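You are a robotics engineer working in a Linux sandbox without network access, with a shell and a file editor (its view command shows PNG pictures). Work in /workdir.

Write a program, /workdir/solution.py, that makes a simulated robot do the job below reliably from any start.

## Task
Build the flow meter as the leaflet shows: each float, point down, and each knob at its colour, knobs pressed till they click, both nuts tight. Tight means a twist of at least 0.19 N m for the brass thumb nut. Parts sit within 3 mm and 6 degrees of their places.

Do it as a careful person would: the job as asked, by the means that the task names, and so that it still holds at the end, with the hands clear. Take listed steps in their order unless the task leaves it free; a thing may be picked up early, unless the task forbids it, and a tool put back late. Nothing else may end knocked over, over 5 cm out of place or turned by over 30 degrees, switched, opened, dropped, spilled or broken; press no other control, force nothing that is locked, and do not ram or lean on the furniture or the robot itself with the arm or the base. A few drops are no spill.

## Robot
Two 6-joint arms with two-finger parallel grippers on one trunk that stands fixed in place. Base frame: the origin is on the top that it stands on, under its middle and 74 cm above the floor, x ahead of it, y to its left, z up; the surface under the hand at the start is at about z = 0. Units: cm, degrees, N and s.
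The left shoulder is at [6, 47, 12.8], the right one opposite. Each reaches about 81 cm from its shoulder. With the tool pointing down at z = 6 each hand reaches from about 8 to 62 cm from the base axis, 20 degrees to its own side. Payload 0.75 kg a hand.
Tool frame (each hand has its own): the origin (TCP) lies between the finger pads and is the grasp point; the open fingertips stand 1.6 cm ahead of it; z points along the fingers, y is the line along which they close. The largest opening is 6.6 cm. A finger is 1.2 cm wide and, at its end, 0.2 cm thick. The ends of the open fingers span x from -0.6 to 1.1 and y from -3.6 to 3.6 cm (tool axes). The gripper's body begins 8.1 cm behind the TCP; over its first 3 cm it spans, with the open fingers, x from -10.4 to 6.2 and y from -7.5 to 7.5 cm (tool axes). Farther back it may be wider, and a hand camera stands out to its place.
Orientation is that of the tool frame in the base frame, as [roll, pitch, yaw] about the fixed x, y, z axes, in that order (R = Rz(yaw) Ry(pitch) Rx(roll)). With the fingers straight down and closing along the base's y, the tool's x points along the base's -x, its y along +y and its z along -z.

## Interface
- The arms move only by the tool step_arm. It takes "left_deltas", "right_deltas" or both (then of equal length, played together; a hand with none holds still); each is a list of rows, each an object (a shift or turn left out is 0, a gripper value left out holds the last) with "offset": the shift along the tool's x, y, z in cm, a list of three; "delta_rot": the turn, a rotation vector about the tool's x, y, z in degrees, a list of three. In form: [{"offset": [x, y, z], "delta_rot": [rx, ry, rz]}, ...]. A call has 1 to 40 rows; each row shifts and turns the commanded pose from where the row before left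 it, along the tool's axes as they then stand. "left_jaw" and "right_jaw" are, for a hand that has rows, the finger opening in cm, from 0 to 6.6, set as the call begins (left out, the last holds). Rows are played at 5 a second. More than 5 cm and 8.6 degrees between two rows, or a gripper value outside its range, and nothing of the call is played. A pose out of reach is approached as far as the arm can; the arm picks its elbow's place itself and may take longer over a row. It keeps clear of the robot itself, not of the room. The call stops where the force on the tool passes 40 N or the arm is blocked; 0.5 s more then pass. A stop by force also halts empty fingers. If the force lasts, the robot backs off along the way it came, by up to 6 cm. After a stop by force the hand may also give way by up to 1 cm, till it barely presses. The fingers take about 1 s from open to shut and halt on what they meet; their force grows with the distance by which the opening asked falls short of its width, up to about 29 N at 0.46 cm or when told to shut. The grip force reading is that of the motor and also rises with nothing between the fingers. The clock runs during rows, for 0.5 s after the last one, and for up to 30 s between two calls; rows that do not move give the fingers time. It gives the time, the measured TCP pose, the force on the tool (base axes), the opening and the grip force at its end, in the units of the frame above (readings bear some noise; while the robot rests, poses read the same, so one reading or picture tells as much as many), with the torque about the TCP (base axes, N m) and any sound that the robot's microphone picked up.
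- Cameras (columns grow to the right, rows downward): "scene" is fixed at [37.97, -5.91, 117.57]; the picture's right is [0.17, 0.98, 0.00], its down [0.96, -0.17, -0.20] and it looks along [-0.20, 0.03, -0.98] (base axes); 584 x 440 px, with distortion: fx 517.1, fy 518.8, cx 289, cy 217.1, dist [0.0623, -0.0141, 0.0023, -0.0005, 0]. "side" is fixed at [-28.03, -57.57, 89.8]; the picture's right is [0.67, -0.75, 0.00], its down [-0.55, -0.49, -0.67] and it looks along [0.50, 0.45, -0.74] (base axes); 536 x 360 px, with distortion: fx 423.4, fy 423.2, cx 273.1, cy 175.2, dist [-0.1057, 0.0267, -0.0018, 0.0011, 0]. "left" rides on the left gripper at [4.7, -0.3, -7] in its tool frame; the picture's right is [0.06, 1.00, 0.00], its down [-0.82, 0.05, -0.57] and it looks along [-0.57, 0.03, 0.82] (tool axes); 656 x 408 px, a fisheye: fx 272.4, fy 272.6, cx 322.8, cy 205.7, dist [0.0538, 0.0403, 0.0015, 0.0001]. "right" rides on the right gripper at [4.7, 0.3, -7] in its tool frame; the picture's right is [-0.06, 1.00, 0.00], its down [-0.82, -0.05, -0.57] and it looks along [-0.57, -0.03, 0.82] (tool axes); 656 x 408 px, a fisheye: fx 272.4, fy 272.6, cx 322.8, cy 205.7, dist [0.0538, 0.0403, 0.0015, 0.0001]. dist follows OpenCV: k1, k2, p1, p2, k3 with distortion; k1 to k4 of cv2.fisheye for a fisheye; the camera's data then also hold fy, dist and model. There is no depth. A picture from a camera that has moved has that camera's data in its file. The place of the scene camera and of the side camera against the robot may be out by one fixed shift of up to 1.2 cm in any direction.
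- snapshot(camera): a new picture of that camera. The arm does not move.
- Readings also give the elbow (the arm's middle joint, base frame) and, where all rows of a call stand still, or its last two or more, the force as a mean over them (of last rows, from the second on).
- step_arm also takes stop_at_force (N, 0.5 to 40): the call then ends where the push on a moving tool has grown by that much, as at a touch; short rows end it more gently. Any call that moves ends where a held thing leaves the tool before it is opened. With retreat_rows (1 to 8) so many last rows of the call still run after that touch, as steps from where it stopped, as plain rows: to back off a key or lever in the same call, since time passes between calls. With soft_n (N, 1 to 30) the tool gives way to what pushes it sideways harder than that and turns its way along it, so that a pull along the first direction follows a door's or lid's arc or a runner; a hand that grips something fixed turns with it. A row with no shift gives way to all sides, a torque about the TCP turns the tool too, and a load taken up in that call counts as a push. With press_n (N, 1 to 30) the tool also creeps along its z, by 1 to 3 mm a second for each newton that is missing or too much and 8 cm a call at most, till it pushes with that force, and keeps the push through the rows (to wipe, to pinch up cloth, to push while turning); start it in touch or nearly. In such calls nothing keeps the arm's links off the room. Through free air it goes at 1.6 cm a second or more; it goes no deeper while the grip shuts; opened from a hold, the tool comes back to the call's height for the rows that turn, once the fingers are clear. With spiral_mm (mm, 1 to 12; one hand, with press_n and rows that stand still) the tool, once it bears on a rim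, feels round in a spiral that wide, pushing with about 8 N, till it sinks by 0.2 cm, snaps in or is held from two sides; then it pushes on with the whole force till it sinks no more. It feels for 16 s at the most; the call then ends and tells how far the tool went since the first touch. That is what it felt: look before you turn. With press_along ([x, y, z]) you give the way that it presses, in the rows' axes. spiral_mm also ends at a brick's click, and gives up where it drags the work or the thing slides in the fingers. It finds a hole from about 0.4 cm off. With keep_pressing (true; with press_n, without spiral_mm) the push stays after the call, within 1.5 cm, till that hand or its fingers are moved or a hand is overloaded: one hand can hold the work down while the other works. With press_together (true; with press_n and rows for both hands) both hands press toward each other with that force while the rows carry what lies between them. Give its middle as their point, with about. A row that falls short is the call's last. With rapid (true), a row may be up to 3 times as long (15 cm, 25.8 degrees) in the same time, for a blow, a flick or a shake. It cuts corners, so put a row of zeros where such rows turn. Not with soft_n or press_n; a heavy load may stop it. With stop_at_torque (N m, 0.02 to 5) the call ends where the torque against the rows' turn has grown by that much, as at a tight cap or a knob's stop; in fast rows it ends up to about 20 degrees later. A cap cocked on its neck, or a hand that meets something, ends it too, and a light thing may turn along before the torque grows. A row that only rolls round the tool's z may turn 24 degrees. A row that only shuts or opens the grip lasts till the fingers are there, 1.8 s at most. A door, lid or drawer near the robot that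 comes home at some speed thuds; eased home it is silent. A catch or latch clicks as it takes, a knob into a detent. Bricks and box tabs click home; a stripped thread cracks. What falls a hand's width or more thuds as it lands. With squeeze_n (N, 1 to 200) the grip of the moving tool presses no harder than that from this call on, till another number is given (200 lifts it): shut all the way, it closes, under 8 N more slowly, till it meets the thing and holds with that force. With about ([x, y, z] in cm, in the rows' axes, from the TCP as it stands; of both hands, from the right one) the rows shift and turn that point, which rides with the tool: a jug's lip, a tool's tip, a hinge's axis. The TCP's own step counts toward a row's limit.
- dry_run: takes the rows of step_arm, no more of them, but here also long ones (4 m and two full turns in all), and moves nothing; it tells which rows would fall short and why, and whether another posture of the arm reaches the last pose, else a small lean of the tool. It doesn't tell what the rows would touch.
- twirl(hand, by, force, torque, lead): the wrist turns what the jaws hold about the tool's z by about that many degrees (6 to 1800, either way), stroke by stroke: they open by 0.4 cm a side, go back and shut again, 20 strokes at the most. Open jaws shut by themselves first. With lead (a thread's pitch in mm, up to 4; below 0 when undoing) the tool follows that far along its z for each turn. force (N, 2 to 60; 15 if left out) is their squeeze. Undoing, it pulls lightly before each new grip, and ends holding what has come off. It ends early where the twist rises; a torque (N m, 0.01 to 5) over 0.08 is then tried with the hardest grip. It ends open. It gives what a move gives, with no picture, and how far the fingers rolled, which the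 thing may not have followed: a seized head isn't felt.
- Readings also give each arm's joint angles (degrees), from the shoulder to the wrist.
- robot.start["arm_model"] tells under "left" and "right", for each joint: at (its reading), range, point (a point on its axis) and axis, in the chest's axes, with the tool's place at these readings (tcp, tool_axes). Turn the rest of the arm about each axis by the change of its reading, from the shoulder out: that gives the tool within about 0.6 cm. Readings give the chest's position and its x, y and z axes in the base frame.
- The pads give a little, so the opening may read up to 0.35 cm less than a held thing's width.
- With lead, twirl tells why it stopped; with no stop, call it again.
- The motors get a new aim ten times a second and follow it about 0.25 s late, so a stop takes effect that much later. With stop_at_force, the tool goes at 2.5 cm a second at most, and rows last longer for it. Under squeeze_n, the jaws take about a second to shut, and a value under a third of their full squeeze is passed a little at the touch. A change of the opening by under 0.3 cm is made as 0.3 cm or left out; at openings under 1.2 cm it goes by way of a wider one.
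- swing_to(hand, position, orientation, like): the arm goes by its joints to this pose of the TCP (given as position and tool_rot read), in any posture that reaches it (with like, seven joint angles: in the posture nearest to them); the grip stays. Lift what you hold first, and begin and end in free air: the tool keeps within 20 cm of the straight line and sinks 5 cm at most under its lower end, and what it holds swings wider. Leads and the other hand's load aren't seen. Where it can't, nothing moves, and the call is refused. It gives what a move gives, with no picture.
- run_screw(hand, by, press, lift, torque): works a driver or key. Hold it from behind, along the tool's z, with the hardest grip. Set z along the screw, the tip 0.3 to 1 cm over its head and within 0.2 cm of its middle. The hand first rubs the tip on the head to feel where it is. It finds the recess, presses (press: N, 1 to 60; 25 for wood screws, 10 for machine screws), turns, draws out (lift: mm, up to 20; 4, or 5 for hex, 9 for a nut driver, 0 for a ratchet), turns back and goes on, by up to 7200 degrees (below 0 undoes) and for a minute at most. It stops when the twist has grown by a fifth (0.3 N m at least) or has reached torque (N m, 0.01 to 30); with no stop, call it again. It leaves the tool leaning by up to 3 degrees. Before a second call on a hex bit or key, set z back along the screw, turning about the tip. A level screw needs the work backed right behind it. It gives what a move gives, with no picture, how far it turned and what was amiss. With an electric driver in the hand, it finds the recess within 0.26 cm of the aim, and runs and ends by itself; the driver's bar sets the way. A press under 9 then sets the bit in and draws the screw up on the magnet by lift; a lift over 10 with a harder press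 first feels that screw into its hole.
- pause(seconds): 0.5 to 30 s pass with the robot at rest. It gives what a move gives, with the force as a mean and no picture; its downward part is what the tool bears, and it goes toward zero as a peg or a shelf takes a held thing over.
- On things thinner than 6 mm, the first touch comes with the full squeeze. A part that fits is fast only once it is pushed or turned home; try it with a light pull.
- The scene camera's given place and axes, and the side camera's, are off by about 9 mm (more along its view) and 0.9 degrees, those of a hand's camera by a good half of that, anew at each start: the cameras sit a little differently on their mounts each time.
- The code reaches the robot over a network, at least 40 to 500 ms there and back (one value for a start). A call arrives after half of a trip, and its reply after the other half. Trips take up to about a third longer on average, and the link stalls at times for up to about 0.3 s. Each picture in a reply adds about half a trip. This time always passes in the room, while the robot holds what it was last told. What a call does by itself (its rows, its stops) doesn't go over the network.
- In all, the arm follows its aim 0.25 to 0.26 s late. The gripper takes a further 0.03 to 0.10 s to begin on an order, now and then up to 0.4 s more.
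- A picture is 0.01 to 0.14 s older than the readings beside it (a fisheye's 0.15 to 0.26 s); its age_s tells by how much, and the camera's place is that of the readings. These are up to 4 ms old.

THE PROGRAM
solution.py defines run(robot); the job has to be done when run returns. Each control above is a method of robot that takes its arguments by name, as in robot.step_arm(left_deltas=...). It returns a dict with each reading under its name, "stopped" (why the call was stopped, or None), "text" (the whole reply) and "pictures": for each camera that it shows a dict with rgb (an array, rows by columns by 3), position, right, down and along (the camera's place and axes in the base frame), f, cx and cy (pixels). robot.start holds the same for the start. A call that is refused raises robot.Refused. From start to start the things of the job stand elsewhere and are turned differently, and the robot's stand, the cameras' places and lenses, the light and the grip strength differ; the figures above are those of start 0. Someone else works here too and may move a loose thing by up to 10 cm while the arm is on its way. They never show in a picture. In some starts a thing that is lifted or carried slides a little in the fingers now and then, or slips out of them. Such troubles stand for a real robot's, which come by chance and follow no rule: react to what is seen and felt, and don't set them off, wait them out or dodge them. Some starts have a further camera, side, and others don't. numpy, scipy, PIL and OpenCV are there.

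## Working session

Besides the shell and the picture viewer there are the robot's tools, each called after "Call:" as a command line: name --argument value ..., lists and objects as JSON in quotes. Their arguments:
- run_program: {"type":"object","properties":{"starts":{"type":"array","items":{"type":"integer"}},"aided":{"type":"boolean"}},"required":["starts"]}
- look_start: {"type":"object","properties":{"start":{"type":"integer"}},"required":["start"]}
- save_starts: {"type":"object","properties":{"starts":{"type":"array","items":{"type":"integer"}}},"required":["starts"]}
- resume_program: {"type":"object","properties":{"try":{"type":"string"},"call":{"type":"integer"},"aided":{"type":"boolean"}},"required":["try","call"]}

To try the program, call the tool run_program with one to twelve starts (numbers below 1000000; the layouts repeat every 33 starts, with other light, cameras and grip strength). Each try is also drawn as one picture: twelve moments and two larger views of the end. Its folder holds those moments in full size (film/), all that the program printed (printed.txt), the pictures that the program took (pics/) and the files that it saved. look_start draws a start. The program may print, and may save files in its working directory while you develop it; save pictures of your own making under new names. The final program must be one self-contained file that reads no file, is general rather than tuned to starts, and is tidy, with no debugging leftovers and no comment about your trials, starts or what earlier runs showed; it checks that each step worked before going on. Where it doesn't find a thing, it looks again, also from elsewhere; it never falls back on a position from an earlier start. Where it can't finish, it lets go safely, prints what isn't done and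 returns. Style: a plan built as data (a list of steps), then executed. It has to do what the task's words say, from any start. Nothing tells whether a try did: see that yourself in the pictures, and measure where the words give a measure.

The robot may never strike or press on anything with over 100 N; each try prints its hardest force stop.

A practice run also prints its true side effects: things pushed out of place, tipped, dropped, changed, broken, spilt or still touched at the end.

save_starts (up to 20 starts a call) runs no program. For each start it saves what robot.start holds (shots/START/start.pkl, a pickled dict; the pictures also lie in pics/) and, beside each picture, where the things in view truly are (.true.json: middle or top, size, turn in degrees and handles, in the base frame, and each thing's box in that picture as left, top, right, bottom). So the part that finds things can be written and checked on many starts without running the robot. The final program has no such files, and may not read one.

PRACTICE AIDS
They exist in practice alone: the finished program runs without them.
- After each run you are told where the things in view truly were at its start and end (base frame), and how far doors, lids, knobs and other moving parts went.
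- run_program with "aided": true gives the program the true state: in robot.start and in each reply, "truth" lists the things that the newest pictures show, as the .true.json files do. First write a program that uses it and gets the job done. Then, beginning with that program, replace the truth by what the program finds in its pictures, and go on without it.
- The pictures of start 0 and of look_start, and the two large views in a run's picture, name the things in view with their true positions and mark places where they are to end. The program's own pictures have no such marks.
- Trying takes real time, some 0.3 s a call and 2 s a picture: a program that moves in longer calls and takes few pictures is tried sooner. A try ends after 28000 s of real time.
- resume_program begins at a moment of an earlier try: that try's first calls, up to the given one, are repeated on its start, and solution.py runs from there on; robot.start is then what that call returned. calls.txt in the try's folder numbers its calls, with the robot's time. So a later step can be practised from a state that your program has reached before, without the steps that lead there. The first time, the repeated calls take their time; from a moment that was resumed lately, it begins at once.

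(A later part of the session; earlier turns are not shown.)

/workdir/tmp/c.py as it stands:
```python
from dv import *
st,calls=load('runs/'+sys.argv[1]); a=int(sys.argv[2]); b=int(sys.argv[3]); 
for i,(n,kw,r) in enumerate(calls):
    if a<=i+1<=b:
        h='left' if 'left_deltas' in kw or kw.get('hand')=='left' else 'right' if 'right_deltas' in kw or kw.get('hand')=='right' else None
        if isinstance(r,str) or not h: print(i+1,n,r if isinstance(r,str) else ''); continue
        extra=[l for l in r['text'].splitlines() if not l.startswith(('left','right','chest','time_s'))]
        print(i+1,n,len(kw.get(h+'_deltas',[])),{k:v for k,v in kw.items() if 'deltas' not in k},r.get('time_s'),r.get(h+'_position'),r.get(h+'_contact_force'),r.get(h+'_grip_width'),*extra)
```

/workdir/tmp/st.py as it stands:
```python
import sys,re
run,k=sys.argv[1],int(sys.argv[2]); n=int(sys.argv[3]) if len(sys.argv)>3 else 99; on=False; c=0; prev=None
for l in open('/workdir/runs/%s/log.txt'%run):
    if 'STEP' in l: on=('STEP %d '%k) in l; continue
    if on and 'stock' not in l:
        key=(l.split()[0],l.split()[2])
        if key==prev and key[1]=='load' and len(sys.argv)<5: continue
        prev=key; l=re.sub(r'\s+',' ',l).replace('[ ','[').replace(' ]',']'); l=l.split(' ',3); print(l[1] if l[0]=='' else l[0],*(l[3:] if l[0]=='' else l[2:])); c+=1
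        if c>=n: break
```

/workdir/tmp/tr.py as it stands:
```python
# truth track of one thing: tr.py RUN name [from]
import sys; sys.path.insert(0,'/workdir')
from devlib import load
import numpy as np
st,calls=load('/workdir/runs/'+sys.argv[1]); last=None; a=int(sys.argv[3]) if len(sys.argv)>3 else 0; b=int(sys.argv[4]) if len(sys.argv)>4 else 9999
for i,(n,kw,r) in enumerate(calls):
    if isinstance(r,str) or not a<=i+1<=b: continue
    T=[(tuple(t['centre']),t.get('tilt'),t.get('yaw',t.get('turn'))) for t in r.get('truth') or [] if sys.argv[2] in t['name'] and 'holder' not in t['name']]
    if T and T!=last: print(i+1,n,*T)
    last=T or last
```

Call:
run_program --starts '[187,190,196,197,178,194,168,193,195,184,188,174]' --aided true

```text
start 187: the program ran to its end; ended at 1500 s after 983 calls; force stops 0; side effects: none; picture: runs/035_start187/film.png
truly, at the start (base frame, cm): flow tube middle [36.9, 32.6, 5.1], turned -89.0 degrees; red float middle [41.8, 25.3, 1.1], turned 127.0 degrees; outlet stopper middle [27.7, -35.9, 2.3], turned 0.0 degrees; flow tube middle [37.0, 27.1, 5.1], turned -89.0 degrees; yellow float middle [33.9, 13.6, 1.1], turned -92.0 degrees; outlet stopper middle [17.1, -23.6, 2.3], turned 7.0 degrees; flow tube middle [37.0, 21.6, 5.1], turned -89.0 degrees; blue float middle [31.1, 32.6, 2.6], turned -89.0 degrees; outlet stopper middle [15.5, -36.5, 2.3], turned -178.0 degrees; spacer sleeve middle [37.0, -16.5, 4.9], turned -86.0 degrees; spacer sleeve middle [38.2, -34.1, 4.9], turned -86.0 degrees; backing plate middle [41.4, -25.1, 5.3], turned -86.0 degrees; head bar middle [25.2, -22.5, 0.8], turned -90.0 degrees; red valve knob middle [22.8, 11.8, 0.9], turned -45.0 degrees; yellow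 valve knob middle [16.3, 26.3, 0.9], turned 143.0 degrees; blue valve knob middle [20.9, 23.8, 0.9], turned 94.0 degrees
truly, at the end (base frame, cm): flow tube middle [32.0, 0.0, 6.5], turned -120.0 degrees; outlet stopper middle [32.0, 4.6, 12.4], turned 30.0 degrees; flow tube middle [32.0, 4.6, 6.5], turned -120.0 degrees; yellow float middle [32.0, 0.1, 3.1], turned -170.0 degrees; outlet stopper middle [32.0, 0.0, 12.4], turned 6.0 degrees; flow tube middle [32.0, -4.6, 6.5], turned -105.0 degrees; blue float middle [32.0, -4.7, 3.1], turned -153.0 degrees; outlet stopper middle [32.0, -4.6, 12.4], turned -149.0 degrees; spacer sleeve middle [32.0, -8.6, 7.7], turned -75.0 degrees; spacer sleeve middle [32.0, 8.6, 7.7], turned -47.0 degrees; backing plate middle [33.8, 0.0, 7.1], turned -90.0 degrees; head bar middle [32.0, 0.0, 12.7], turned -90.0 degrees; red valve knob middle [27.8, 4.6, 3.8], turned -24.0 degrees; yellow valve knob middle [27.8, 0.0, 3.8], turned 113.0 degrees; blue valve knob middle [27.8, -4.6, 3.8], turned 79.0 degrees; brass thumb nut middle [32.0, -8.6, 14.2], turned -174.0 degrees
red knob: the red knob is not where it was
backing plate: the left arm finds no free way
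backing plate: the left arm finds no free way
backing plate: the left arm finds no free way
backing plate: the left arm finds no free way
backing plate: the left arm finds no free way
backing plate: the left arm finds no free way

start 190: the program ran to its end; ended at 1648 s after 931 calls; force stops 0; side effects: none; picture: runs/035_start190/film.png
truly, at the start (base frame, cm): flow tube middle [37.6, 45.2, 5.1], turned -81.0 degrees; red float middle [30.1, 37.5, 1.1], turned 105.0 degrees; outlet stopper middle [46.5, -19.5, 2.3], turned 145.0 degrees; flow tube middle [38.5, 39.8, 5.1], turned -81.0 degrees; yellow float middle [26.4, 31.2, 1.1], turned 139.0 degrees; outlet stopper middle [27.6, -22.5, 2.3], turned -109.0 degrees; flow tube middle [39.3, 34.3, 5.1], turned -81.0 degrees; blue float middle [28.5, 46.0, 1.1], turned -59.0 degrees; outlet stopper middle [14.7, -32.9, 2.3], turned 62.0 degrees; spacer sleeve middle [37.5, -8.4, 4.9], turned -91.0 degrees; spacer sleeve middle [37.3, -26.0, 4.9], turned -91.0 degrees; backing plate middle [41.2, -17.2, 5.3], turned -91.0 degrees; head bar middle [14.1, -13.5, 0.8], turned -152.0 degrees; red valve knob middle [13.8, 24.5, 0.9], turned -91.0 degrees; yellow valve knob middle [17.9, 52.4, 0.9], turned 37.0 degrees; blue valve knob middle [2.0, 26.8, 0.9], turned -83.0 degrees
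truly, at the end (base frame, cm): flow tube middle [32.0, 10.0, 6.5], turned -135.0 degrees; red float middle [32.0, 14.6, 3.1], turned 44.0 degrees; flow tube middle [32.0, 5.4, 6.5], turned -135.0 degrees; yellow float middle [32.0, 10.0, 3.1], turned 163.0 degrees; outlet stopper middle [32.0, 14.6, 12.4], turned -48.0 degrees; flow tube middle [32.0, 14.6, 6.5], turned -105.0 degrees; outlet stopper middle [32.0, 5.4, 12.4], turned 167.0 degrees; spacer sleeve middle [32.0, 18.6, 7.7], turned -66.0 degrees; spacer sleeve middle [32.0, 1.4, 7.7], turned -56.0 degrees; backing plate middle [33.8, 10.0, 7.1], turned -90.0 degrees; head bar middle [32.0, 10.0, 12.7], turned -90.0 degrees; red valve knob middle [27.8, 14.6, 3.8], turned -105.0 degrees; yellow valve knob middle [27.8, 10.0, 3.8], turned 8.0 degrees; blue valve knob middle [27.8, 5.4, 3.8], turned -53.0 degrees; brass thumb nut middle [32.0, 1.4, 14.2], turned 48.0 degrees; brass thumb nut middle [32.0, 18.6, 14.2], turned 172.0 degrees

start 196: the program ran to its end; ended at 1641 s after 913 calls; force stops 0; side effects: none; picture: runs/035_start196/film.png
truly, at the start (base frame, cm): flow tube middle [36.6, 44.9, 5.1], turned -114.0 degrees; red float middle [29.1, 42.2, 2.6], turned -114.0 degrees; outlet stopper middle [19.1, -32.1, 2.3], turned 27.0 degrees; flow tube middle [34.4, 39.9, 5.1], turned -114.0 degrees; yellow float middle [28.4, 19.7, 1.7], turned -171.0 degrees; outlet stopper middle [44.2, 14.5, 2.3], turned -81.0 degrees; flow tube middle [32.2, 34.8, 5.1], turned -114.0 degrees; blue float middle [31.3, 47.2, 2.6], turned -114.0 degrees; outlet stopper middle [16.7, 7.8, 2.3], turned -88.0 degrees; spacer sleeve middle [37.2, -12.7, 4.9], turned -89.0 degrees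; spacer sleeve middle [37.6, -30.3, 4.9], turned -89.0 degrees; backing plate middle [41.2, -21.4, 5.3], turned -89.0 degrees; head bar middle [20.6, -21.7, 0.8], turned 30.0 degrees; red valve knob middle [24.1, 24.8, 0.9], turned 82.0 degrees; yellow valve knob middle [17.7, 42.2, 0.9], turned 175.0 degrees; blue valve knob middle [10.4, 31.9, 0.9], turned -20.0 degrees
truly, at the end (base frame, cm): flow tube middle [32.0, 10.0, 6.5], turned -164.0 degrees; red float middle [31.9, 14.6, 3.1], turned -133.0 degrees; outlet stopper middle [32.0, 5.4, 12.4], turned 42.0 degrees; flow tube middle [32.0, 5.4, 6.5], turned -165.0 degrees; yellow float middle [32.1, 10.0, 3.1], turned 103.0 degrees; outlet stopper middle [32.0, 10.0, 12.4], turned -81.0 degrees; flow tube middle [32.0, 14.6, 6.5], turned -135.0 degrees; blue float middle [32.0, 5.4, 3.1], turned -128.0 degrees; outlet stopper middle [32.0, 14.6, 12.4], turned -58.0 degrees; spacer sleeve middle [32.0, 18.6, 7.7], turned -74.0 degrees; spacer sleeve middle [32.0, 1.4, 7.7], turned -57.0 degrees; backing plate middle [33.8, 10.1, 7.1], turned -90.0 degrees; head bar middle [32.0, 10.0, 12.7], turned 90.0 degrees; red valve knob middle [27.8, 14.6, 3.8], turned 67.0 degrees; yellow valve knob middle [27.8, 10.0, 3.8], turned -168.0 degrees; blue valve knob middle [27.8, 5.4, 3.8], turned -64.0 degrees

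start 197: the program ran to its end; ended at 1364 s after 939 calls; force stops 0; side effects: none; picture: runs/035_start197/film.png
truly, at the start (base frame, cm): flow tube middle [41.2, 37.0, 5.1], turned -91.0 degrees; red float middle [26.3, 36.0, 1.1], turned -77.0 degrees; outlet stopper middle [16.8, 4.6, 2.3], turned 24.0 degrees; flow tube middle [41.1, 31.5, 5.1], turned -91.0 degrees; yellow float middle [30.7, 26.2, 1.1], turned 96.0 degrees; outlet stopper middle [45.0, -6.8, 2.3], turned 61.0 degrees; flow tube middle [40.9, 26.0, 5.1], turned -91.0 degrees; blue float middle [25.5, 45.8, 1.1], turned -176.0 degrees; outlet stopper middle [23.4, -20.4, 2.3], turned 127.0 degrees; spacer sleeve middle [36.6, -9.3, 4.9], turned -91.0 degrees; spacer sleeve middle [36.3, -26.8, 4.9], turned -91.0 degrees; backing plate middle [40.3, -18.1, 5.3], turned -91.0 degrees; head bar middle [13.2, -27.2, 0.8], turned -8.0 degrees; red valve knob middle [17.7, 22.2, 0.9], turned -70.0 degrees; yellow valve knob middle [21.5, 27.9, 0.9], turned 169.0 degrees; blue valve knob middle [27.0, 27.9, 0.9], turned 112.0 degrees
truly, at the end (base frame, cm): flow tube middle [32.0, 10.0, 6.5], turned -135.0 degrees; red float middle [32.0, 14.5, 3.1], turned -84.0 degrees; outlet stopper middle [32.0, 14.6, 12.4], turned 53.0 degrees; flow tube middle [32.0, 5.4, 6.5], turned -135.0 degrees; yellow float middle [32.0, 10.0, 3.1], turned 170.0 degrees; outlet stopper middle [32.0, 5.4, 12.4], turned 164.0 degrees; flow tube middle [32.0, 14.6, 6.5], turned -105.0 degrees; blue float middle [32.0, 5.4, 3.1], turned 172.0 degrees; outlet stopper middle [32.0, 10.0, 12.4], turned 112.0 degrees; spacer sleeve middle [32.0, 18.6, 7.7], turned -73.0 degrees; spacer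 sleeve middle [32.0, 1.4, 7.7], turned -54.0 degrees; backing plate middle [33.8, 10.1, 7.1], turned -90.0 degrees; head bar middle [32.0, 10.0, 12.7], turned 90.0 degrees; red valve knob middle [27.8, 14.6, 3.8], turned -101.0 degrees; yellow valve knob middle [27.8, 10.0, 3.8], turned -177.0 degrees; blue valve knob middle [27.8, 5.4, 3.8], turned 65.0 degrees

start 178: the program ran to its end; ended at 1978 s after 1145 calls; force stops 0; side effects: none; picture: runs/035_start178/film.png
truly, at the start (base frame, cm): flow tube middle [32.1, 38.5, 5.1], turned -86.0 degrees; red float middle [26.7, 32.6, 2.6], turned -86.0 degrees; outlet stopper middle [37.0, -2.4, 2.3], turned -35.0 degrees; flow tube middle [32.5, 33.0, 5.1], turned -86.0 degrees; yellow float middle [27.1, 27.1, 2.6], turned -86.0 degrees; outlet stopper middle [15.5, -8.2, 2.3], turned -16.0 degrees; flow tube middle [32.9, 27.5, 5.1], turned -86.0 degrees; blue float middle [20.8, 46.3, 1.1], turned 131.0 degrees; outlet stopper middle [6.1, -22.1, 2.3], turned 13.0 degrees; spacer sleeve middle [28.5, -10.4, 4.9], turned -77.0 degrees; spacer sleeve middle [32.4, -27.5, 4.9], turned -77.0 degrees; backing plate middle [34.2, -18.1, 5.3], turned -77.0 degrees; head bar middle [1.8, -16.9, 0.8], turned 34.0 degrees; red valve knob middle [3.5, 25.6, 0.9], turned 34.0 degrees; yellow valve knob middle [16.9, 27.9, 0.9], turned -6.0 degrees; blue valve knob middle [10.3, 36.5, 0.9], turned -30.0 degrees
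truly, at the end (base frame, cm): flow tube middle [27.0, 0.4, 6.5], turned -120.0 degrees; outlet stopper middle [27.0, 5.0, 12.4], turned -34.0 degrees; flow tube middle [27.0, 9.6, 6.5], turned -120.0 degrees; outlet stopper middle [27.0, 9.6, 12.4], turned -1.0 degrees; flow tube middle [27.0, 5.0, 6.5], turned -105.0 degrees; outlet stopper middle [27.0, 0.4, 12.4], turned -17.0 degrees; spacer sleeve middle [27.0, 13.6, 7.7], turned -82.0 degrees; spacer sleeve middle [27.0, -3.6, 7.7], turned -56.0 degrees; backing plate middle [28.8, 5.0, 7.1], turned -90.0 degrees; head bar middle [27.0, 5.0, 12.7], turned 90.0 degrees; red valve knob middle [22.8, 9.6, 3.8], turned 35.0 degrees; yellow valve knob middle [22.8, 5.0, 3.8], turned -35.0 degrees; blue valve knob middle [22.8, 0.4, 3.8], turned -32.0 degrees; brass thumb nut middle [27.0, -3.6, 14.2], turned -148.0 degrees; brass thumb nut middle [27.0, 13.6, 14.2], turned 60.0 degrees; flow tube holder middle [29.3, 33.0, 1.1], turned -86.0 degrees
blue knob: no hand can take the blue knob to its place
blue knob: no hand can take the blue knob to its place
blue knob: no hand can take the blue knob to its place
blue knob: the blue knob is not where it was
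tube: the tube is not to be seen in its place

start 194: the program ran to its end; ended at 1341 s after 830 calls; force stops 0; side effects: none; picture: runs/035_start194/film.png
truly, at the start (base frame, cm): flow tube middle [41.0, 46.5, 5.1], turned -85.0 degrees; red float middle [26.6, 43.6, 1.1], turned -147.0 degrees; outlet stopper middle [21.7, 19.0, 2.3], turned 9.0 degrees; flow tube middle [41.5, 41.0, 5.1], turned -85.0 degrees; yellow float middle [24.4, 36.3, 1.1], turned 62.0 degrees; outlet stopper middle [14.0, -0.9, 1.1], turned 2.0 degrees; flow tube middle [42.0, 35.5, 5.1], turned -85.0 degrees; blue float middle [25.8, 54.1, 1.1], turned -162.0 degrees; outlet stopper middle [32.5, 1.2, 2.3], turned 40.0 degrees; spacer sleeve middle [38.3, -7.1, 4.9], turned -88.0 degrees; spacer sleeve middle [38.8, -24.7, 4.9], turned -88.0 degrees; backing plate middle [42.3, -15.8, 5.3], turned -88.0 degrees; head bar middle [13.9, -10.1, 0.8], turned 1.0 degrees; red valve knob middle [4.0, 31.3, 0.9], turned -99.0 degrees; yellow valve knob middle [29.4, 49.9, 0.9], turned 20.0 degrees; blue valve knob middle [20.9, 34.2, 0.9], turned -137.0 degrees
truly, at the end (base frame, cm): flow tube middle [32.0, 15.0, 6.5], turned -135.0 degrees; red float middle [32.1, 19.6, 3.1], turned -142.0 degrees; outlet stopper middle [32.0, 19.6, 12.4], turned 23.0 degrees; flow tube middle [32.0, 19.6, 6.5], turned -120.0 degrees; yellow float middle [31.9, 15.0, 3.1], turned 68.0 degrees; outlet stopper middle [32.0, 10.4, 12.4], turned -124.0 degrees; flow tube middle [32.0, 10.4, 6.5], turned -135.0 degrees; blue float middle [32.0, 10.3, 3.1], turned 167.0 degrees; outlet stopper middle [32.0, 15.0, 12.4], turned 85.0 degrees; spacer sleeve middle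 [32.0, 23.6, 7.7], turned -71.0 degrees; spacer sleeve middle [32.0, 6.4, 7.7], turned -55.0 degrees; backing plate middle [33.8, 15.0, 7.1], turned -90.0 degrees; head bar middle [32.0, 15.0, 12.7], turned -90.0 degrees; red valve knob middle [27.8, 19.6, 3.8], turned -84.0 degrees; yellow valve knob middle [27.8, 15.0, 3.8], turned -11.0 degrees; blue valve knob middle [27.8, 10.4, 3.8], turned -167.0 degrees

start 168: the program ran to its end; ended at 1683 s after 1045 calls; force stops 0; side effects: none; picture: runs/035_start168/film.png
truly, at the start (base frame, cm): flow tube middle [40.8, 34.9, 5.1], turned -76.0 degrees; red float middle [26.4, 25.4, 1.1], turned -14.0 degrees; outlet stopper middle [18.6, -40.6, 1.1], turned 156.0 degrees; flow tube middle [42.2, 29.6, 5.1], turned -76.0 degrees; yellow float middle [30.6, 16.2, 1.1], turned -141.0 degrees; outlet stopper middle [32.0, -51.0, 2.3], turned -32.0 degrees; flow tube middle [43.6, 24.3, 5.1], turned -76.0 degrees; blue float middle [26.3, 33.8, 1.1], turned -157.0 degrees; outlet stopper middle [19.7, -11.1, 2.3], turned 77.0 degrees; spacer sleeve middle [36.9, -18.8, 4.9], turned -101.0 degrees; spacer sleeve middle [33.4, -36.1, 4.9], turned -101.0 degrees; backing plate middle [38.8, -28.2, 5.3], turned -101.0 degrees; head bar middle [7.6, -22.6, 0.8], turned -58.0 degrees; red valve knob middle [15.3, 4.9, 0.9], turned 4.0 degrees; yellow valve knob middle [1.7, 20.6, 0.9], turned -93.0 degrees; blue valve knob middle [24.2, 14.3, 0.9], turned 134.0 degrees
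truly, at the end (base frame, cm): flow tube middle [32.0, 0.0, 6.5], turned -118.0 degrees; red float middle [32.0, 4.5, 3.1], turned 6.0 degrees; outlet stopper middle [32.0, -4.6, 12.4], turned 64.0 degrees; flow tube middle [32.0, -4.6, 6.5], turned -105.0 degrees; yellow float middle [32.0, 0.1, 3.1], turned -177.0 degrees; outlet stopper middle [32.0, 4.6, 12.4], turned 43.0 degrees; flow tube middle [32.0, 4.6, 6.5], turned -105.0 degrees; blue float middle [32.1, -4.6, 3.1], turned -177.0 degrees; outlet stopper middle [32.0, 0.0, 12.4], turned 62.0 degrees; spacer sleeve middle [32.0, -8.6, 7.7], turned -94.0 degrees; spacer sleeve middle [32.0, 8.6, 7.7], turned -55.0 degrees; backing plate middle [33.8, 0.0, 7.1], turned -90.0 degrees; head bar middle [32.0, 0.0, 12.7], turned -90.0 degrees; red valve knob middle [27.8, 4.6, 3.8], turned -9.0 degrees; yellow valve knob middle [27.8, 0.0, 3.8], turned -147.0 degrees; blue valve knob middle [27.8, -4.6, 3.8], turned -167.0 degrees
yellow knob: the yellow knob is not where it was
yellow float: something is in the left hand's way

start 193: the program ran to its end; ended at 2243 s after 1422 calls; force stops 2, the hardest at 49 N; side effects: none; picture: runs/035_start193/film.png
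truly, at the start (base frame, cm): flow tube middle [35.3, 29.3, 5.1], turned -89.0 degrees; red float middle [41.5, 27.0, 1.1], turned -165.0 degrees; outlet stopper middle [20.3, -39.5, 1.6], turned 151.0 degrees; flow tube middle [35.4, 23.8, 5.1], turned -89.0 degrees; yellow float middle [37.1, 11.1, 1.1], turned -72.0 degrees; outlet stopper middle [16.2, -3.9, 2.3], turned -40.0 degrees; flow tube middle [35.4, 18.3, 5.1], turned -89.0 degrees; blue float middle [24.7, 29.8, 1.1], turned -12.0 degrees; outlet stopper middle [31.1, -12.8, 2.3], turned 16.0 degrees; spacer sleeve middle [36.9, -23.2, 4.9], turned -100.0 degrees; spacer sleeve middle [33.8, -40.5, 4.9], turned -100.0 degrees; backing plate middle [39.1, -32.5, 5.3], turned -100.0 degrees; head bar middle [23.5, -41.5, 0.8], turned -85.0 degrees; red valve knob middle [19.1, 10.1, 0.9], turned -94.0 degrees; yellow valve knob middle [17.2, 29.8, 0.9], turned -74.0 degrees; blue valve knob middle [23.0, 17.6, 0.9], turned -51.0 degrees
truly, at the end (base frame, cm): flow tube middle [32.0, 0.0, 6.5], turned -115.0 degrees; red float middle [32.0, 4.6, 3.1], turned 161.0 degrees; outlet stopper middle [31.6, -4.6, 12.5], turned -173.0 degrees; flow tube middle [31.9, -4.6, 6.5], turned -106.0 degrees; yellow float middle [32.0, 0.0, 3.1], turned -9.0 degrees; outlet stopper middle [30.6, 4.5, 12.6], turned -24.0 degrees; flow tube middle [31.6, 4.6, 6.6], turned -113.0 degrees; blue float middle [32.0, -4.6, 3.1], turned -70.0 degrees; outlet stopper middle [30.7, -0.1, 13.3], turned 76.0 degrees; spacer sleeve middle [32.0, 8.6, 7.7], turned -75.0 degrees; spacer sleeve middle [32.0, -8.6, 7.7], turned -49.0 degrees; backing plate middle [33.8, 3.0, 7.7], turned -90.0 degrees; head bar middle [30.7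, -0.1, 13.9], turned -82.0 degrees; red valve knob middle [27.8, 4.6, 3.8], turned -109.0 degrees; brass thumb nut middle [6.3, -25.7, 0.7], turned -79.0 degrees; brass thumb nut middle [9.9, -4.7, 0.7], turned -111.0 degrees
sleeve: the right arm stopped: out of reach
sleeve: the sleeve does not go in
sleeve: the sleeve does not go in
sleeve: the sleeve is not where it was
sleeve: the right arm stopped: stopped in row 3 (right hand): the force on the tool passed its limit at 49 N (the readings are from after the stop); the commanded pose is now the measured one
backing plate: the backing plate does not sit in its place
head bar: the head bar does not sit in its place
head bar: the head bar does not sit in its place
head bar: the left arm stopped: stopped in row 7 (left hand): the force on the tool passed its limit at 40 N (the readings are from after the stop); the commanded pose is now the measured one
head bar: the left arm stopped: stopped in row 13 (left hand): the arm was blocked; the commanded pose is now the measured one
head bar: the left arm stopped: stopped in row 3 (left hand): the held thing left the tool; the commanded pose is now the measured one
head bar: no head bar is to be seen
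head bar: no head bar is to be seen
head bar: no head bar is to be seen
head bar: no head bar is to be seen
Stopped, because no head bar is to be seen. Not done: head bar, nut, nut, backing plate.

start 195: the program ran to its end; ended at 1456 s after 899 calls; force stops 0; side effects: none; picture: runs/035_start195/film.png
truly, at the start (base frame, cm): flow tube middle [36.4, 27.4, 5.1], turned -67.0 degrees; red float middle [24.5, 24.8, 1.1], turned 133.0 degrees; outlet stopper middle [39.5, 4.0, 2.3], turned 116.0 degrees; flow tube middle [38.6, 22.3, 5.1], turned -67.0 degrees; yellow float middle [31.8, 15.5, 1.1], turned 85.0 degrees; outlet stopper middle [22.4, 1.1, 2.3], turned -142.0 degrees; flow tube middle [40.7, 17.2, 5.1], turned -67.0 degrees; blue float middle [26.7, 34.3, 1.1], turned -152.0 degrees; outlet stopper middle [12.8, -23.0, 0.9], turned 102.0 degrees; spacer sleeve middle [38.8, -16.6, 4.9], turned -108.0 degrees; spacer sleeve middle [33.4, -33.4, 4.9], turned -108.0 degrees; backing plate middle [39.7, -26.2, 5.3], turned -108.0 degrees; head bar middle [4.0, -25.9, 0.8], turned 106.0 degrees; red valve knob middle [9.0, 14.7, 0.9], turned -162.0 degrees; yellow valve knob middle [8.7, 20.5, 0.9], turned 2.0 degrees; blue valve knob middle [17.9, 30.3, 0.9], turned -18.0 degrees
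truly, at the end (base frame, cm): flow tube middle [32.0, -4.6, 6.5], turned -91.0 degrees; red float middle [32.0, 4.7, 3.1], turned 134.0 degrees; outlet stopper middle [32.0, 0.0, 12.4], turned 26.0 degrees; flow tube middle [32.0, 4.7, 6.5], turned -91.0 degrees; yellow float middle [32.0, 0.0, 3.1], turned 58.0 degrees; outlet stopper middle [32.0, 4.7, 12.4], turned -127.0 degrees; flow tube middle [32.0, 0.0, 6.5], turned -90.0 degrees; blue float middle [31.9, -4.6, 3.1], turned 180.0 degrees; outlet stopper middle [32.0, -4.6, 12.4], turned 89.0 degrees; spacer sleeve middle [32.0, -8.6, 7.7], turned -95.0 degrees; spacer sleeve middle [32.0, 8.6, 7.7], turned -75.0 degrees; backing plate middle [33.8, 0.1, 7.1], turned -90.0 degrees; head bar middle [32.0, 0.0, 12.7], turned 90.0 degrees; red valve knob middle [27.8, 4.6, 3.8], turned -162.0 degrees; yellow valve knob middle [27.8, 0.0, 3.8], turned 2.0 degrees; blue valve knob middle [27.8, -4.6, 3.8], turned -144.0 degrees

start 184: the program ran to its end; ended at 1631 s after 942 calls; force stops 0; side effects: none; picture: runs/035_start184/film.png
truly, at the start (base frame, cm): flow tube middle [37.9, 44.0, 5.1], turned -95.0 degrees; red float middle [40.2, 34.7, 1.1], turned -133.0 degrees; outlet stopper middle [2.5, -17.0, 2.3], turned 106.0 degrees; flow tube middle [37.4, 38.5, 5.1], turned -95.0 degrees; yellow float middle [39.2, 22.9, 1.1], turned -73.0 degrees; outlet stopper middle [15.6, -8.1, 2.3], turned -88.0 degrees; flow tube middle [36.9, 33.0, 5.1], turned -95.0 degrees; blue float middle [32.1, 44.5, 2.6], turned -95.0 degrees; outlet stopper middle [41.7, -0.8, 1.1], turned 140.0 degrees; spacer sleeve middle [34.5, -7.1, 4.9], turned -76.0 degrees; spacer sleeve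 middle [38.7, -24.2, 4.9], turned -76.0 degrees; backing plate middle [40.3, -14.8, 5.3], turned -76.0 degrees; head bar middle [3.1, -21.8, 0.8], turned 46.0 degrees; red valve knob middle [32.5, 26.8, 0.9], turned 175.0 degrees; yellow valve knob middle [18.5, 42.8, 0.9], turned -118.0 degrees; blue valve knob middle [18.5, 18.4, 0.9], turned 52.0 degrees
truly, at the end (base frame, cm): flow tube middle [32.0, 14.6, 6.5], turned -150.0 degrees; red float middle [32.0, 14.7, 3.1], turned 28.0 degrees; outlet stopper middle [32.0, 10.0, 12.4], turned 31.0 degrees; flow tube middle [32.0, 5.4, 6.5], turned -135.0 degrees; outlet stopper middle [32.0, 14.6, 12.4], turned -57.0 degrees; flow tube middle [32.0, 10.0, 6.5], turned -134.0 degrees; outlet stopper middle [32.0, 5.4, 12.4], turned -18.0 degrees; spacer sleeve middle [32.0, 18.6, 7.7], turned -66.0 degrees; spacer sleeve middle [32.0, 1.4, 7.7], turned -54.0 degrees; backing plate middle [33.8, 10.0, 7.1], turned -90.0 degrees; head bar middle [32.0, 10.0, 12.7], turned 90.0 degrees; red valve knob middle [27.8, 14.6, 3.8], turned 130.0 degrees; yellow valve knob middle [27.8, 10.0, 3.8], turned -102.0 degrees; blue valve knob middle [27.8, 5.4, 3.8], turned 86.0 degrees; brass thumb nut middle [32.0, 18.6, 14.2], turned -161.0 degrees; brass thumb nut middle [32.0, 1.4, 14.2], turned 154.0 degrees

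start 188: the program ran to its end; ended at 1600 s after 1009 calls; force stops 0; side effects: none; picture: runs/035_start188/film.png
truly, at the start (base frame, cm): flow tube middle [39.8, 22.2, 5.1], turned -97.0 degrees; red float middle [24.1, 14.2, 1.1], turned 57.0 degrees; outlet stopper middle [46.5, -34.5, 2.3], turned 7.0 degrees; flow tube middle [39.1, 16.8, 5.1], turned -97.0 degrees; yellow float middle [24.6, 10.2, 1.1], turned -67.0 degrees; outlet stopper middle [40.2, -55.0, 2.3], turned 75.0 degrees; flow tube middle [38.4, 11.3, 5.1], turned -97.0 degrees; blue float middle [26.4, 27.0, 1.1], turned 91.0 degrees; outlet stopper middle [42.6, -40.1, 2.3], turned -29.0 degrees; spacer sleeve middle [34.0, -28.3, 4.9], turned -89.0 degrees; spacer sleeve middle [34.3, -45.9, 4.9], turned -89.0 degrees; backing plate middle [37.9, -37.0, 5.3], turned -89.0 degrees; head bar middle [9.1, -20.6, 0.8], turned 116.0 degrees; red valve knob middle [7.5, 2.7, 0.9], turned 55.0 degrees; yellow valve knob middle [31.8, 29.4, 0.9], turned 156.0 degrees; blue valve knob middle [18.8, 9.5, 0.9], turned 138.0 degrees
truly, at the end (base frame, cm): flow tube middle [32.0, -5.4, 6.5], turned -119.0 degrees; red float middle [31.9, -5.4, 3.1], turned 62.0 degrees; outlet stopper middle [32.0, -10.0, 12.4], turned 52.0 degrees; flow tube middle [32.0, -14.6, 6.5], turned -135.0 degrees; yellow float middle [31.9, -10.1, 3.1], turned -83.0 degrees; outlet stopper middle [32.0, -5.4, 12.4], turned 150.0 degrees; flow tube middle [32.0, -10.0, 6.5], turned -105.0 degrees; blue float middle [32.0, -14.6, 3.1], turned 61.0 degrees; outlet stopper middle [32.0, -14.5, 12.4], turned 16.0 degrees; spacer sleeve middle [32.0, -18.6, 7.7], turned -70.0 degrees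; spacer sleeve middle [32.0, -1.4, 7.7], turned -30.0 degrees; backing plate middle [33.8, -10.0, 7.1], turned -90.0 degrees; head bar middle [32.0, -10.0, 12.7], turned 90.0 degrees; red valve knob middle [27.8, -5.4, 3.8], turned 145.0 degrees; yellow valve knob middle [27.8, -10.0, 3.8], turned 77.0 degrees; blue valve knob middle [27.8, -14.6, 3.8], turned 154.0 degrees
yellow knob: the yellow knob is not where it was

start 174: the program ran to its end; ended at 1497 s after 941 calls; force stops 0; side effects: none; picture: runs/035_start174/film.png
truly, at the start (base frame, cm): flow tube middle [38.0, 38.9, 5.1], turned -101.0 degrees; red float middle [39.8, 31.6, 1.1], turned 95.0 degrees; outlet stopper middle [20.5, -30.8, 2.3], turned 154.0 degrees; flow tube middle [36.9, 33.5, 5.1], turned -101.0 degrees; yellow float middle [38.0, 23.8, 1.1], turned 47.0 degrees; outlet stopper middle [38.6, -33.8, 2.3], turned -149.0 degrees; flow tube middle [35.9, 28.1, 5.1], turned -101.0 degrees; blue float middle [41.3, 39.8, 1.1], turned -8.0 degrees; outlet stopper middle [27.6, -20.2, 2.3], turned 33.0 degrees; spacer sleeve middle [38.2, -10.4, 4.9], turned -86.0 degrees; spacer sleeve middle [39.4, -28.0, 4.9], turned -86.0 degrees; backing plate middle [42.6, -18.9, 5.3], turned -86.0 degrees; head bar middle [12.0, -26.5, 0.8], turned -93.0 degrees; red valve knob middle [16.3, 21.9, 0.9], turned 49.0 degrees; yellow valve knob middle [21.6, 34.9, 0.9], turned -90.0 degrees; blue valve knob middle [24.1, 41.8, 0.9], turned -78.0 degrees
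truly, at the end (base frame, cm): flow tube middle [32.0, 10.0, 6.5], turned -150.0 degrees; red float middle [32.0, 14.6, 3.1], turned -165.0 degrees; outlet stopper middle [32.0, 14.6, 12.4], turned -146.0 degrees; flow tube middle [32.0, 14.6, 6.5], turned -120.0 degrees; outlet stopper middle [32.0, 10.0, 12.4], turned -119.0 degrees; flow tube middle [32.0, 5.4, 6.5], turned -136.0 degrees; outlet stopper middle [32.0, 5.4, 12.4], turned 48.0 degrees; spacer sleeve middle [32.0, 18.6, 7.7], turned -71.0 degrees; spacer sleeve middle [32.0, 1.4, 7.7], turned -55.0 degrees; backing plate middle [33.8, 10.0, 7.1], turned -90.0 degrees; head bar middle [32.0, 10.0, 12.7], turned -90.0 degrees; red valve knob middle [27.8, 14.6, 3.8], turned 35.0 degrees; blue valve knob middle [27.8, 5.4, 3.8], turned -137.0 degrees; brass thumb nut middle [32.0, 1.4, 14.2], turned 19.0 degrees; brass thumb nut middle [32.0, 18.6, 14.2], turned -79.0 degrees; flow tube holder middle [33.8, 34.1, 1.1], turned -100.0 degrees
```

```bash
cd /workdir; grep "STEP\|TROUBLE" runs/035_start193/log.txt | cut -c1-90 | sed 's/  */ /g' | sed -n '4,30p' | tr '\n' ';'; echo; python3 tmp/st.py 035_start193 3 30 | cut -c1-150; echo; python3 tmp/st.py 035_start193 14 50 | cut -c1-150
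```

```text
 254 435 STEP 3 real 621; 284 483 TROUBLE sleeve: the right arm stopped: out of reach; 367 604 TROUBLE sleeve: the sleeve does not go in; 450 724 TROUBLE sleeve: the sleeve does not go in; 477 771 TROUBLE sleeve: the sleeve is not where it was; 544 887 STEP 4 real 1040; 549 903 TROUBLE sleeve: the right arm stopped: stopped in row 3 (right hand): the force; 582 944 STEP 5 real 1098; 619 1000 STEP 6 real 1155; 654 1046 STEP 7 real 1210; 688 1088 STEP 8 real 1260; 725 1133 STEP 9 real 1306; 761 1176 STEP 10 real 1353; 787 1210 STEP 11 real 1397; 822 1252 STEP 12 real 1448; 855 1300 STEP 13 real 1507; 882 1338 STEP 14 real 1552; 931 1419 TROUBLE backing plate: the backing plate does not sit in its place;1008 1539 STEP 15 real 1770;1062 1620 TROUBLE head bar: the head bar does not sit in its place;1116 1687 TROUBLE head bar: the head bar does not sit in its place;1133 1716 TROUBLE head bar: the left arm stopped: stopped in row 7 (left hand): the force;1138 1723 TROUBLE head bar: the left arm stopped: stopped in row 13 (left hand): the arm ;1143 1730 TROUBLE head bar: the left arm stopped: stopped in row 3 (left hand): the held ;1210 1844 TROUBLE head bar: no head bar is to be seen;1280 1972 TROUBLE head bar: no head bar is to be seen;1350 2100 TROUBLE head bar: no head bar is to be seen;
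256 sleeve right cost 3.5 final True lean 30 30 at [36.81 -23.24 4.94] opening 2.7 
259 rack 0.99/13 [0.13 0.04 0. 0. -0. -0.12] 
259 sleeve 0.69/40 [-0. 0.02 0. -0.16 -0.33 0.] 
263 rack 0.91/14 [-0.02 0.01 0.02 0.01 -0.01 -0.05] 
263 sleeve 0.69/40 [0.02 0.01 0.02 0.03 0.6 0.] 
264 grip off [0.07 0.02 0.11 -0.09 0.52 0.32] width 1.19 force 30.6 
267 load 0.70/50 [0.02 0.02 0.04 -0.05 -0.46 -0.] w 1.19 | err [-0.1 -0. 0.11] tilt 0/0 
270 load 0.71/50 [0. 0. -0.02 0.06 0.04 -0.] w 1.19 | err [0.07 0.08 0.17] tilt 1/1 
270 meter 0.00/0 [-32.08 -0.19 -0.02 0. 0. 0.42] 
273 load 0.67/48 [0.01 0. -0. -0.02 -0.01 0.] w 1.19 | err [0.13 0.12 0.15] tilt 1/1 
273 meter 0.00/0 [-32.08 -0.19 -0.02 0. 0. 0.42] 
276 settled [-0.02 0. 11.9 0.13 -0.13] F [4.5, 12.2, 2.6] 1.19 
277 plunged [0.01 0.01 10.79 0.14 -0.23] F [5.3, 11.3, 2.8] 1.19 
278 lowered [0.24 0.01 1.09 0.38 -1.36] F [1.9, 4.5, 2.6] 1.19 
279 borne 2.5 [0.27 0.03 0.82 0.45 -1.56] F [3.2, 7.8, 3.0] 1.19 
280 borne 2.5 [0.28 0.05 0.68 0.53 -1.67] F [2.8, 7.0, 3.2] 1.19 
281 borne 2.5 [0.28 0.05 0.66 0.61 -1.66] F [1.9, 5.5, 2.8] 1.19 
282 borne 6 [0.25 0.04 0.38 0.68 -1.77] F [4.3, 10.1, 3.4] 1.19 
283 borne 6 [0.28 0.06 0.12 0.75 -1.98] F [6.5, 15.5, 5.2] 1.19 
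283 release [0.28 0.06 0.12 0.75 -1.98] F [6.5, 15.5, 5.2] 1.19 
284 TROUBLE sleeve: the right arm stopped: out of reach 
291 load 0.13/10 [-0.02 -0.01 -0.07 0.01 0.9 0.] w 2.0 | err [-0.57 -1.23 13.41] tilt 1/0 
291 meter 0.84/3 [0.04 -0. 0.01 0.01 0.01 -0.04] 
294 load 0.13/10 [-0.1 -0.04 -0.1 0.18 -1.26 -0.] w 2.0 | err [-0.19 -0.95 9.88] tilt 1/0 
294 meter 0.88/11 [0.03 0.03 0.03 0.02 -0. -0.01] 
303 settled [-1.16 -0.08 8.63 -0.37 2.69] F [5.2, 10.4, 0.5] 2.0 
304 plunged [-1.33 0.1 7.57 -0.08 3.1] F [-2.5, -5.0, -0.9] 2.0 
307 load 0.16/12 [-0.16 0.01 -0.01 -0.07 -5.84 0.] w 2.0 | err [-0.35 -0.56 9.31] tilt 3/0 
315 settled [-1.43 -0.09 8.3 -0.25 3.3] F [0.2, -3.1, -2.1] 2.0 
316 plunged [-1.45 -0.26 7.27 -0.6 3.42] F [-1.7, -5.5, -2.1] 2.0 

883 backing plate right cost 3.8 final True lean 5 4 at [38.91 -32.57 5.32] opening 1.8 
886 rack 0.93/87 [-0.09 -0.03 0.02 -0. 0.01 -0.61] 
886 backing plate 0.91/95 [0.01 0.02 0. -0.06 -0.12 0.06] 
890 rack 0.92/75 [0.01 -0.02 0.01 -0. 0.01 0.01] 
890 backing plate 0.78/69 [-0. 0.02 0. 0.05 0.01 -0.07] 
891 grip off [-0.08 0.11 0.1 0.21 0.16 -0.24] width 0.3 force 30.8 
895 witness 103 [-29.15 42.97 49.59 -48.4 100.33 102.36] ray [14.98 15.53 14.08] 
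898 meter 0.87/89 [0.05 -0.02 0.03 -0.02 0.1 0.04] 
900 plate 0.73/55 [-0.03 -0.04 0.03 -0.15 0.11 -0.12] | err [-0.04 -0.05 0.08] tilt 10/10 
903 plate 0.68/61 [-0.05 -0.03 -0.06 -0.09 0.12 -0.] | err [-0.07 -0.03 0.06] tilt 10/9 
908 settled [1.75 6.62 3.77] 
911 plate 0.74/66 [-0.04 0. 0.02 -0.03 0.12 0.] | err [-0.02 -0.04 0.08] tilt 8/8 
911 plunged [1.75 6.82 3.1] 
912 drawn [1.83 7.07 3.36] 
913 borne 1.5 [0.19 0.07 0.54 0.73 -0.25] F [3.6, 6.1, 7.1] 0.3 
914 drawn [1.98 7.42 3.4] 
915 borne 1.5 [0.35 0.62 0.53 1.1 -0.65] F [4.7, 7.6, 5.9] 0.3 
916 borne 1.5 [0.37 0.64 0.43 1.3 -0.66] F [-3.6, -6.3, -1.6] 0.3 
917 borne 1.5 [0.44 0.76 0.42 1.49 -0.88] F [1.8, 2.3, 2.9] 0.3 
921 seat 0.31/21 [-0.02 -0.03 0.53 2.41 -1.36 -0.04] | err [-0.7 -2.64 -0.46] tilt 3/0 
924 seat 0.64/66 [0.14 0.22 1.25 -0.11 0.35 -0.1] | err [-0.4 -2.18 0.27] tilt 0/0 
928 seat 0.47/52 [-0.03 0.13 0.54 -0.26 -0.7 0.28] | err [-0.65 -2.26 -0.45] tilt 1/0 
931 seat 0.36/28 [0.1 -0.08 0.91 1.99 2.67 -0.3] | err [-0.25 -2.66 -0.08] tilt 3/0 
931 TROUBLE backing plate: the backing plate does not sit in its place 
937 backing plate left cost 5.9 final False lean 3 2 at [33.97 0.17 8.37] opening 1.8 
940 backing plate 0.62/73 [-0.44 0.23 -0. 0. -0.02 0.31] | err [0.04 -2.41 0.27] tilt 0/0 
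949 backing plate 0.64/36 [-0.02 -0. -0. -0. -0.01 -0.06] | err [0.06 -2.42 0.27] tilt 0/0 
950 grip off [-0.05 0.16 0.06 0.29 -0.03 -0.14] width 0.3 force 31.2 
962 borne 1.5 [0.02 0.12 0.26 0.18 -0.03] F [0.1, -1.4, 12.0] 0.3 
962 down [0.02 0.12 0.26 0.18 -0.03] F [0.1, -1.4, 12.0] 0.3 
965 backing plate left cost 2.1 final True lean 5 4 at [18. 0. 4.7] opening 1.8 
968 backing plate 0.83/46 [-0.02 -0. 0. -0.01 -0. 0.14] | err [0.04 -2.16 0.] tilt 0/0 
973 backing plate 0.68/35 [-0. -0. 0.01 -0.02 -0. -0.06] | err [0.05 -2.16 0.01] tilt 0/0 
974 grip off [0.02 -0.06 0.11 -0.02 -0.01 -0.02] width 0.3 force 30.9 
978 witness 103 [32.78 41.84 53.22 48.63 95.94 -101.85] ray [13.31 -12.66 12.67] 
981 meter 0.85/104 [0.03 0.05 0.03 0.02 -0.04 -0.05] 
983 plate 0.44/29 [0.01 -0.06 0.19 -0.1 -0.03 0.03] | err [0.01 -2.14 0.55] tilt 10/10 
986 plate 0.36/28 [-0.02 -0.05 0.01 -0.12 0.02 0.02] | err [0.12 -2.12 0.59] tilt 10/10 
994 settled [1.71 6.57 3.54] 
997 plate 0.37/33 [-0.02 -1.23 -0.55 -9.41 0.02 0.16] | err [0.03 -2.31 -0.33] tilt 1/2 
997 plunged [1.64 6.17 2.84] 
998 drawn [1.63 6.86 2.84] 
999 borne 1.5 [0.17 -0.08 0.14 0.33 0.33] F [-1.0, 1.3, 0.7] 0.3 
1000 drawn [1.58 7.16 2.82] 
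1001 borne 1.5 [0.09 -0.4 0.14 0.32 0.26] F [0.1, -0.5, 1.2] 0.3 
1005 seat 0.29/21 [0.02 0.32 0.21 -1.56 -0.27 0.1] | err [-0.07 -2.66 -0.38] tilt 2/5 
1008 seat 0.47/34 [0.03 -0.04 0.27 2.07 0.32 -0.49] | err [-0.01 -3.32 -0.32] tilt 2/5 
```

```bash
cd /workdir; python3 tmp/tr.py 035_start193 "stopper" 900 925 | cut -c1-130 | head -8; python3 tmp/tr.py 035_start193 "plate" 905 925 | cut -c1-100| head -14; python3 tmp/c.py 035_start193 908 919 | cut -c1-130; for s in 187 190 196 197 178 194 168 195 184 188 174; do echo $s $(python3 tmp/st.py 035_start$s 14 | grep "backing plate [lr]\|plunged\|drawn\|borne" | sed 's/backing plate//; s/final True//; s/at \[.*//; s/borne 1.5 \[\S* \S* \(\S*\) .*F/b \1/; s/\] 0.3.*/]/; s/^[0-9]* //' | tr '\n' ' ' | cut -c1-260); done
```

```text
900 snapshot ((32.0, -4.6, 12.4), 0, -172.0) ((32.0, 4.6, 12.4), 0, -26.0) ((32.0, 0.0, 12.4), 0, 61.0)
905 step_arm ((34.0, 0.4, 9.5), 9, -90.0)
906 step_arm ((34.0, 0.3, 9.1), 9, -90.0)
907 step_arm ((33.7, 0.3, 9.2), 9, -90.0)
908 step_arm ((34.0, 0.5, 9.5), 9, -90.0)
909 step_arm ((33.9, 0.6, 8.7), 8, -90.0)
912 step_arm ((34.0, 0.8, 9.0), 8, -90.0)
913 step_arm ((34.1, 0.8, 9.0), 8, -89.0)
914 step_arm ((34.1, 1.2, 9.0), 8, -90.0)
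915 step_arm ((34.2, 1.4, 8.9), 7, -90.0)
916 step_arm ((34.2, 1.4, 8.8), 6, -90.0)
917 step_arm ((34.3, 1.5, 8.8), 6, -90.0)
918 step_arm ((34.4, 2.4, 8.1), 1, -90.0)
919 step_arm ((34.3, 2.4, 8.1), 0, -90.0)
908 step_arm 3 {} 1376.4 [34.03, -2.1, 13.76] [3.8, 6.2, -0.3] 0.3 stops so far: 1, the hardest at 49 N
909 step_arm 4 {} 1377.7 [34.04, -2.02, 12.98] [6.6, 10.0, 2.1] 0.3 stops so far: 1, the hardest at 49 N
910 pause 
911 snapshot 
912 step_arm 3 {} 1380.3 [34.11, -1.75, 13.26] [-6.8, -11.9, -1.8] 0.3 stops so far: 1, the hardest at 49 N
913 step_arm 3 {} 1381.5 [34.17, -1.77, 13.23] [3.6, 6.1, 7.1] 0.3 stops so far: 1, the hardest at 49 N
914 step_arm 4 {} 1382.8 [34.17, -1.44, 13.26] [-4.9, -9.2, 0.1] 0.3 stops so far: 1, the hardest at 49 N
915 step_arm 3 {} 1384.0 [34.25, -1.28, 13.12] [4.7, 7.6, 5.9] 0.3 stops so far: 1, the hardest at 49 N
916 step_arm 3 {} 1385.2 [34.27, -1.32, 13.01] [-3.6, -6.3, -1.6] 0.3 stops so far: 1, the hardest at 49 N
917 step_arm 3 {} 1386.4 [34.31, -1.23, 12.97] [1.8, 2.3, 2.9] 0.3 stops so far: 1, the hardest at 49 N
918 step_arm 1 {'right_jaw': 1.3} 1387.8 [34.45, -1.36, 12.75] [-3.2, -5.2, -1.1] 1.3 stops so far: 1, the hardest at 49 N
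919 step_arm 3 {} 1389.0 [34.35, -1.42, 14.99] [-3.5, -7.8, -3.9] 1.3 stops so far: 1, the hardest at 49 N
187 right cost 3.3 lean 15 6 plunged [1.71 6.68 2.55] drawn [1.8 6.81 2.43] drawn [1.84 6.81 2.44] drawn [1.97 7.01 2.52]
190 right cost 8.5 lean 35 26 plunged [1.75 6.62 2.43] drawn [1.88 6.88 2.46] drawn [1.96 6.91 2.49] drawn [2.02 6.94 2.51]
196 right cost 8.6 lean 33 24 plunged [1.75 6.55 2.72] drawn [1.85 6.85 2.6] drawn [1.91 6.87 2.58] drawn [2.11 7.09 2.75]
197 right cost 8.6 lean 33 24 plunged [1.7 6.56 2.43] drawn [1.78 6.99 3.13] b -0.24 [4.4, 7.7, 1.8] drawn [1.89 7.18 3.08] b -0.01 [0.7, 3.0, 1.6] drawn [1.91 7.29 3.16] b 0.26 [2.2, 4.2, 2.3] b 0.1 [4.9, 8.3, 6.8]
178 right cost 3.9 lean 10 2 plunged [1.69 6.52 2.47] drawn [1.77 6.84 2.48] drawn [1.82 6.85 2.5] drawn [1.92 6.9 2.54]
194 right cost 17.7 lean 43 34 plunged [1.75 6.63 2.99] drawn [1.74 6.9 2.5] drawn [1.88 6.94 2.55] drawn [2.13 7.15 2.77]
168 right cost 3.0 lean 15 6 plunged [1.67 6.6 2.47] drawn [1.76 6.88 2.74] drawn [1.86 6.91 2.75] drawn [1.97 7.15 2.89] b 0.02 [4.5, 6.8, 7.7]
195 right cost 3.7 lean 5 4 plunged [1.71 6.64 2.39] drawn [1.76 6.79 2.39] drawn [1.96 6.81 2.42] drawn [2.09 6.96 2.57]
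184 right cost 8.6 lean 33 24 plunged [1.67 6.57 2.5] drawn [1.79 6.93 2.75] drawn [1.91 6.95 2.81] drawn [2.11 7.18 2.91] b 0.12 [2.9, 5.2, 7.5]
188 right cost 2.4 lean 5 4 plunged [1.74 6.59 2.6] drawn [1.82 6.75 2.47] drawn [1.91 6.81 2.5] drawn [2.02 6.82 2.52]
174 right cost 8.8 lean 35 26 plunged [1.81 6.63 2.57] drawn [1.9 7.04 3.1] b -0.24 [0.5, 2.3, 0.5] drawn [2. 7.12 2.82] drawn [2.02 7.33 3.01] b 0.22 [-3.5, -3.6, 0.5] b 0.22 [-0.7, 0.2, 2.6]
```

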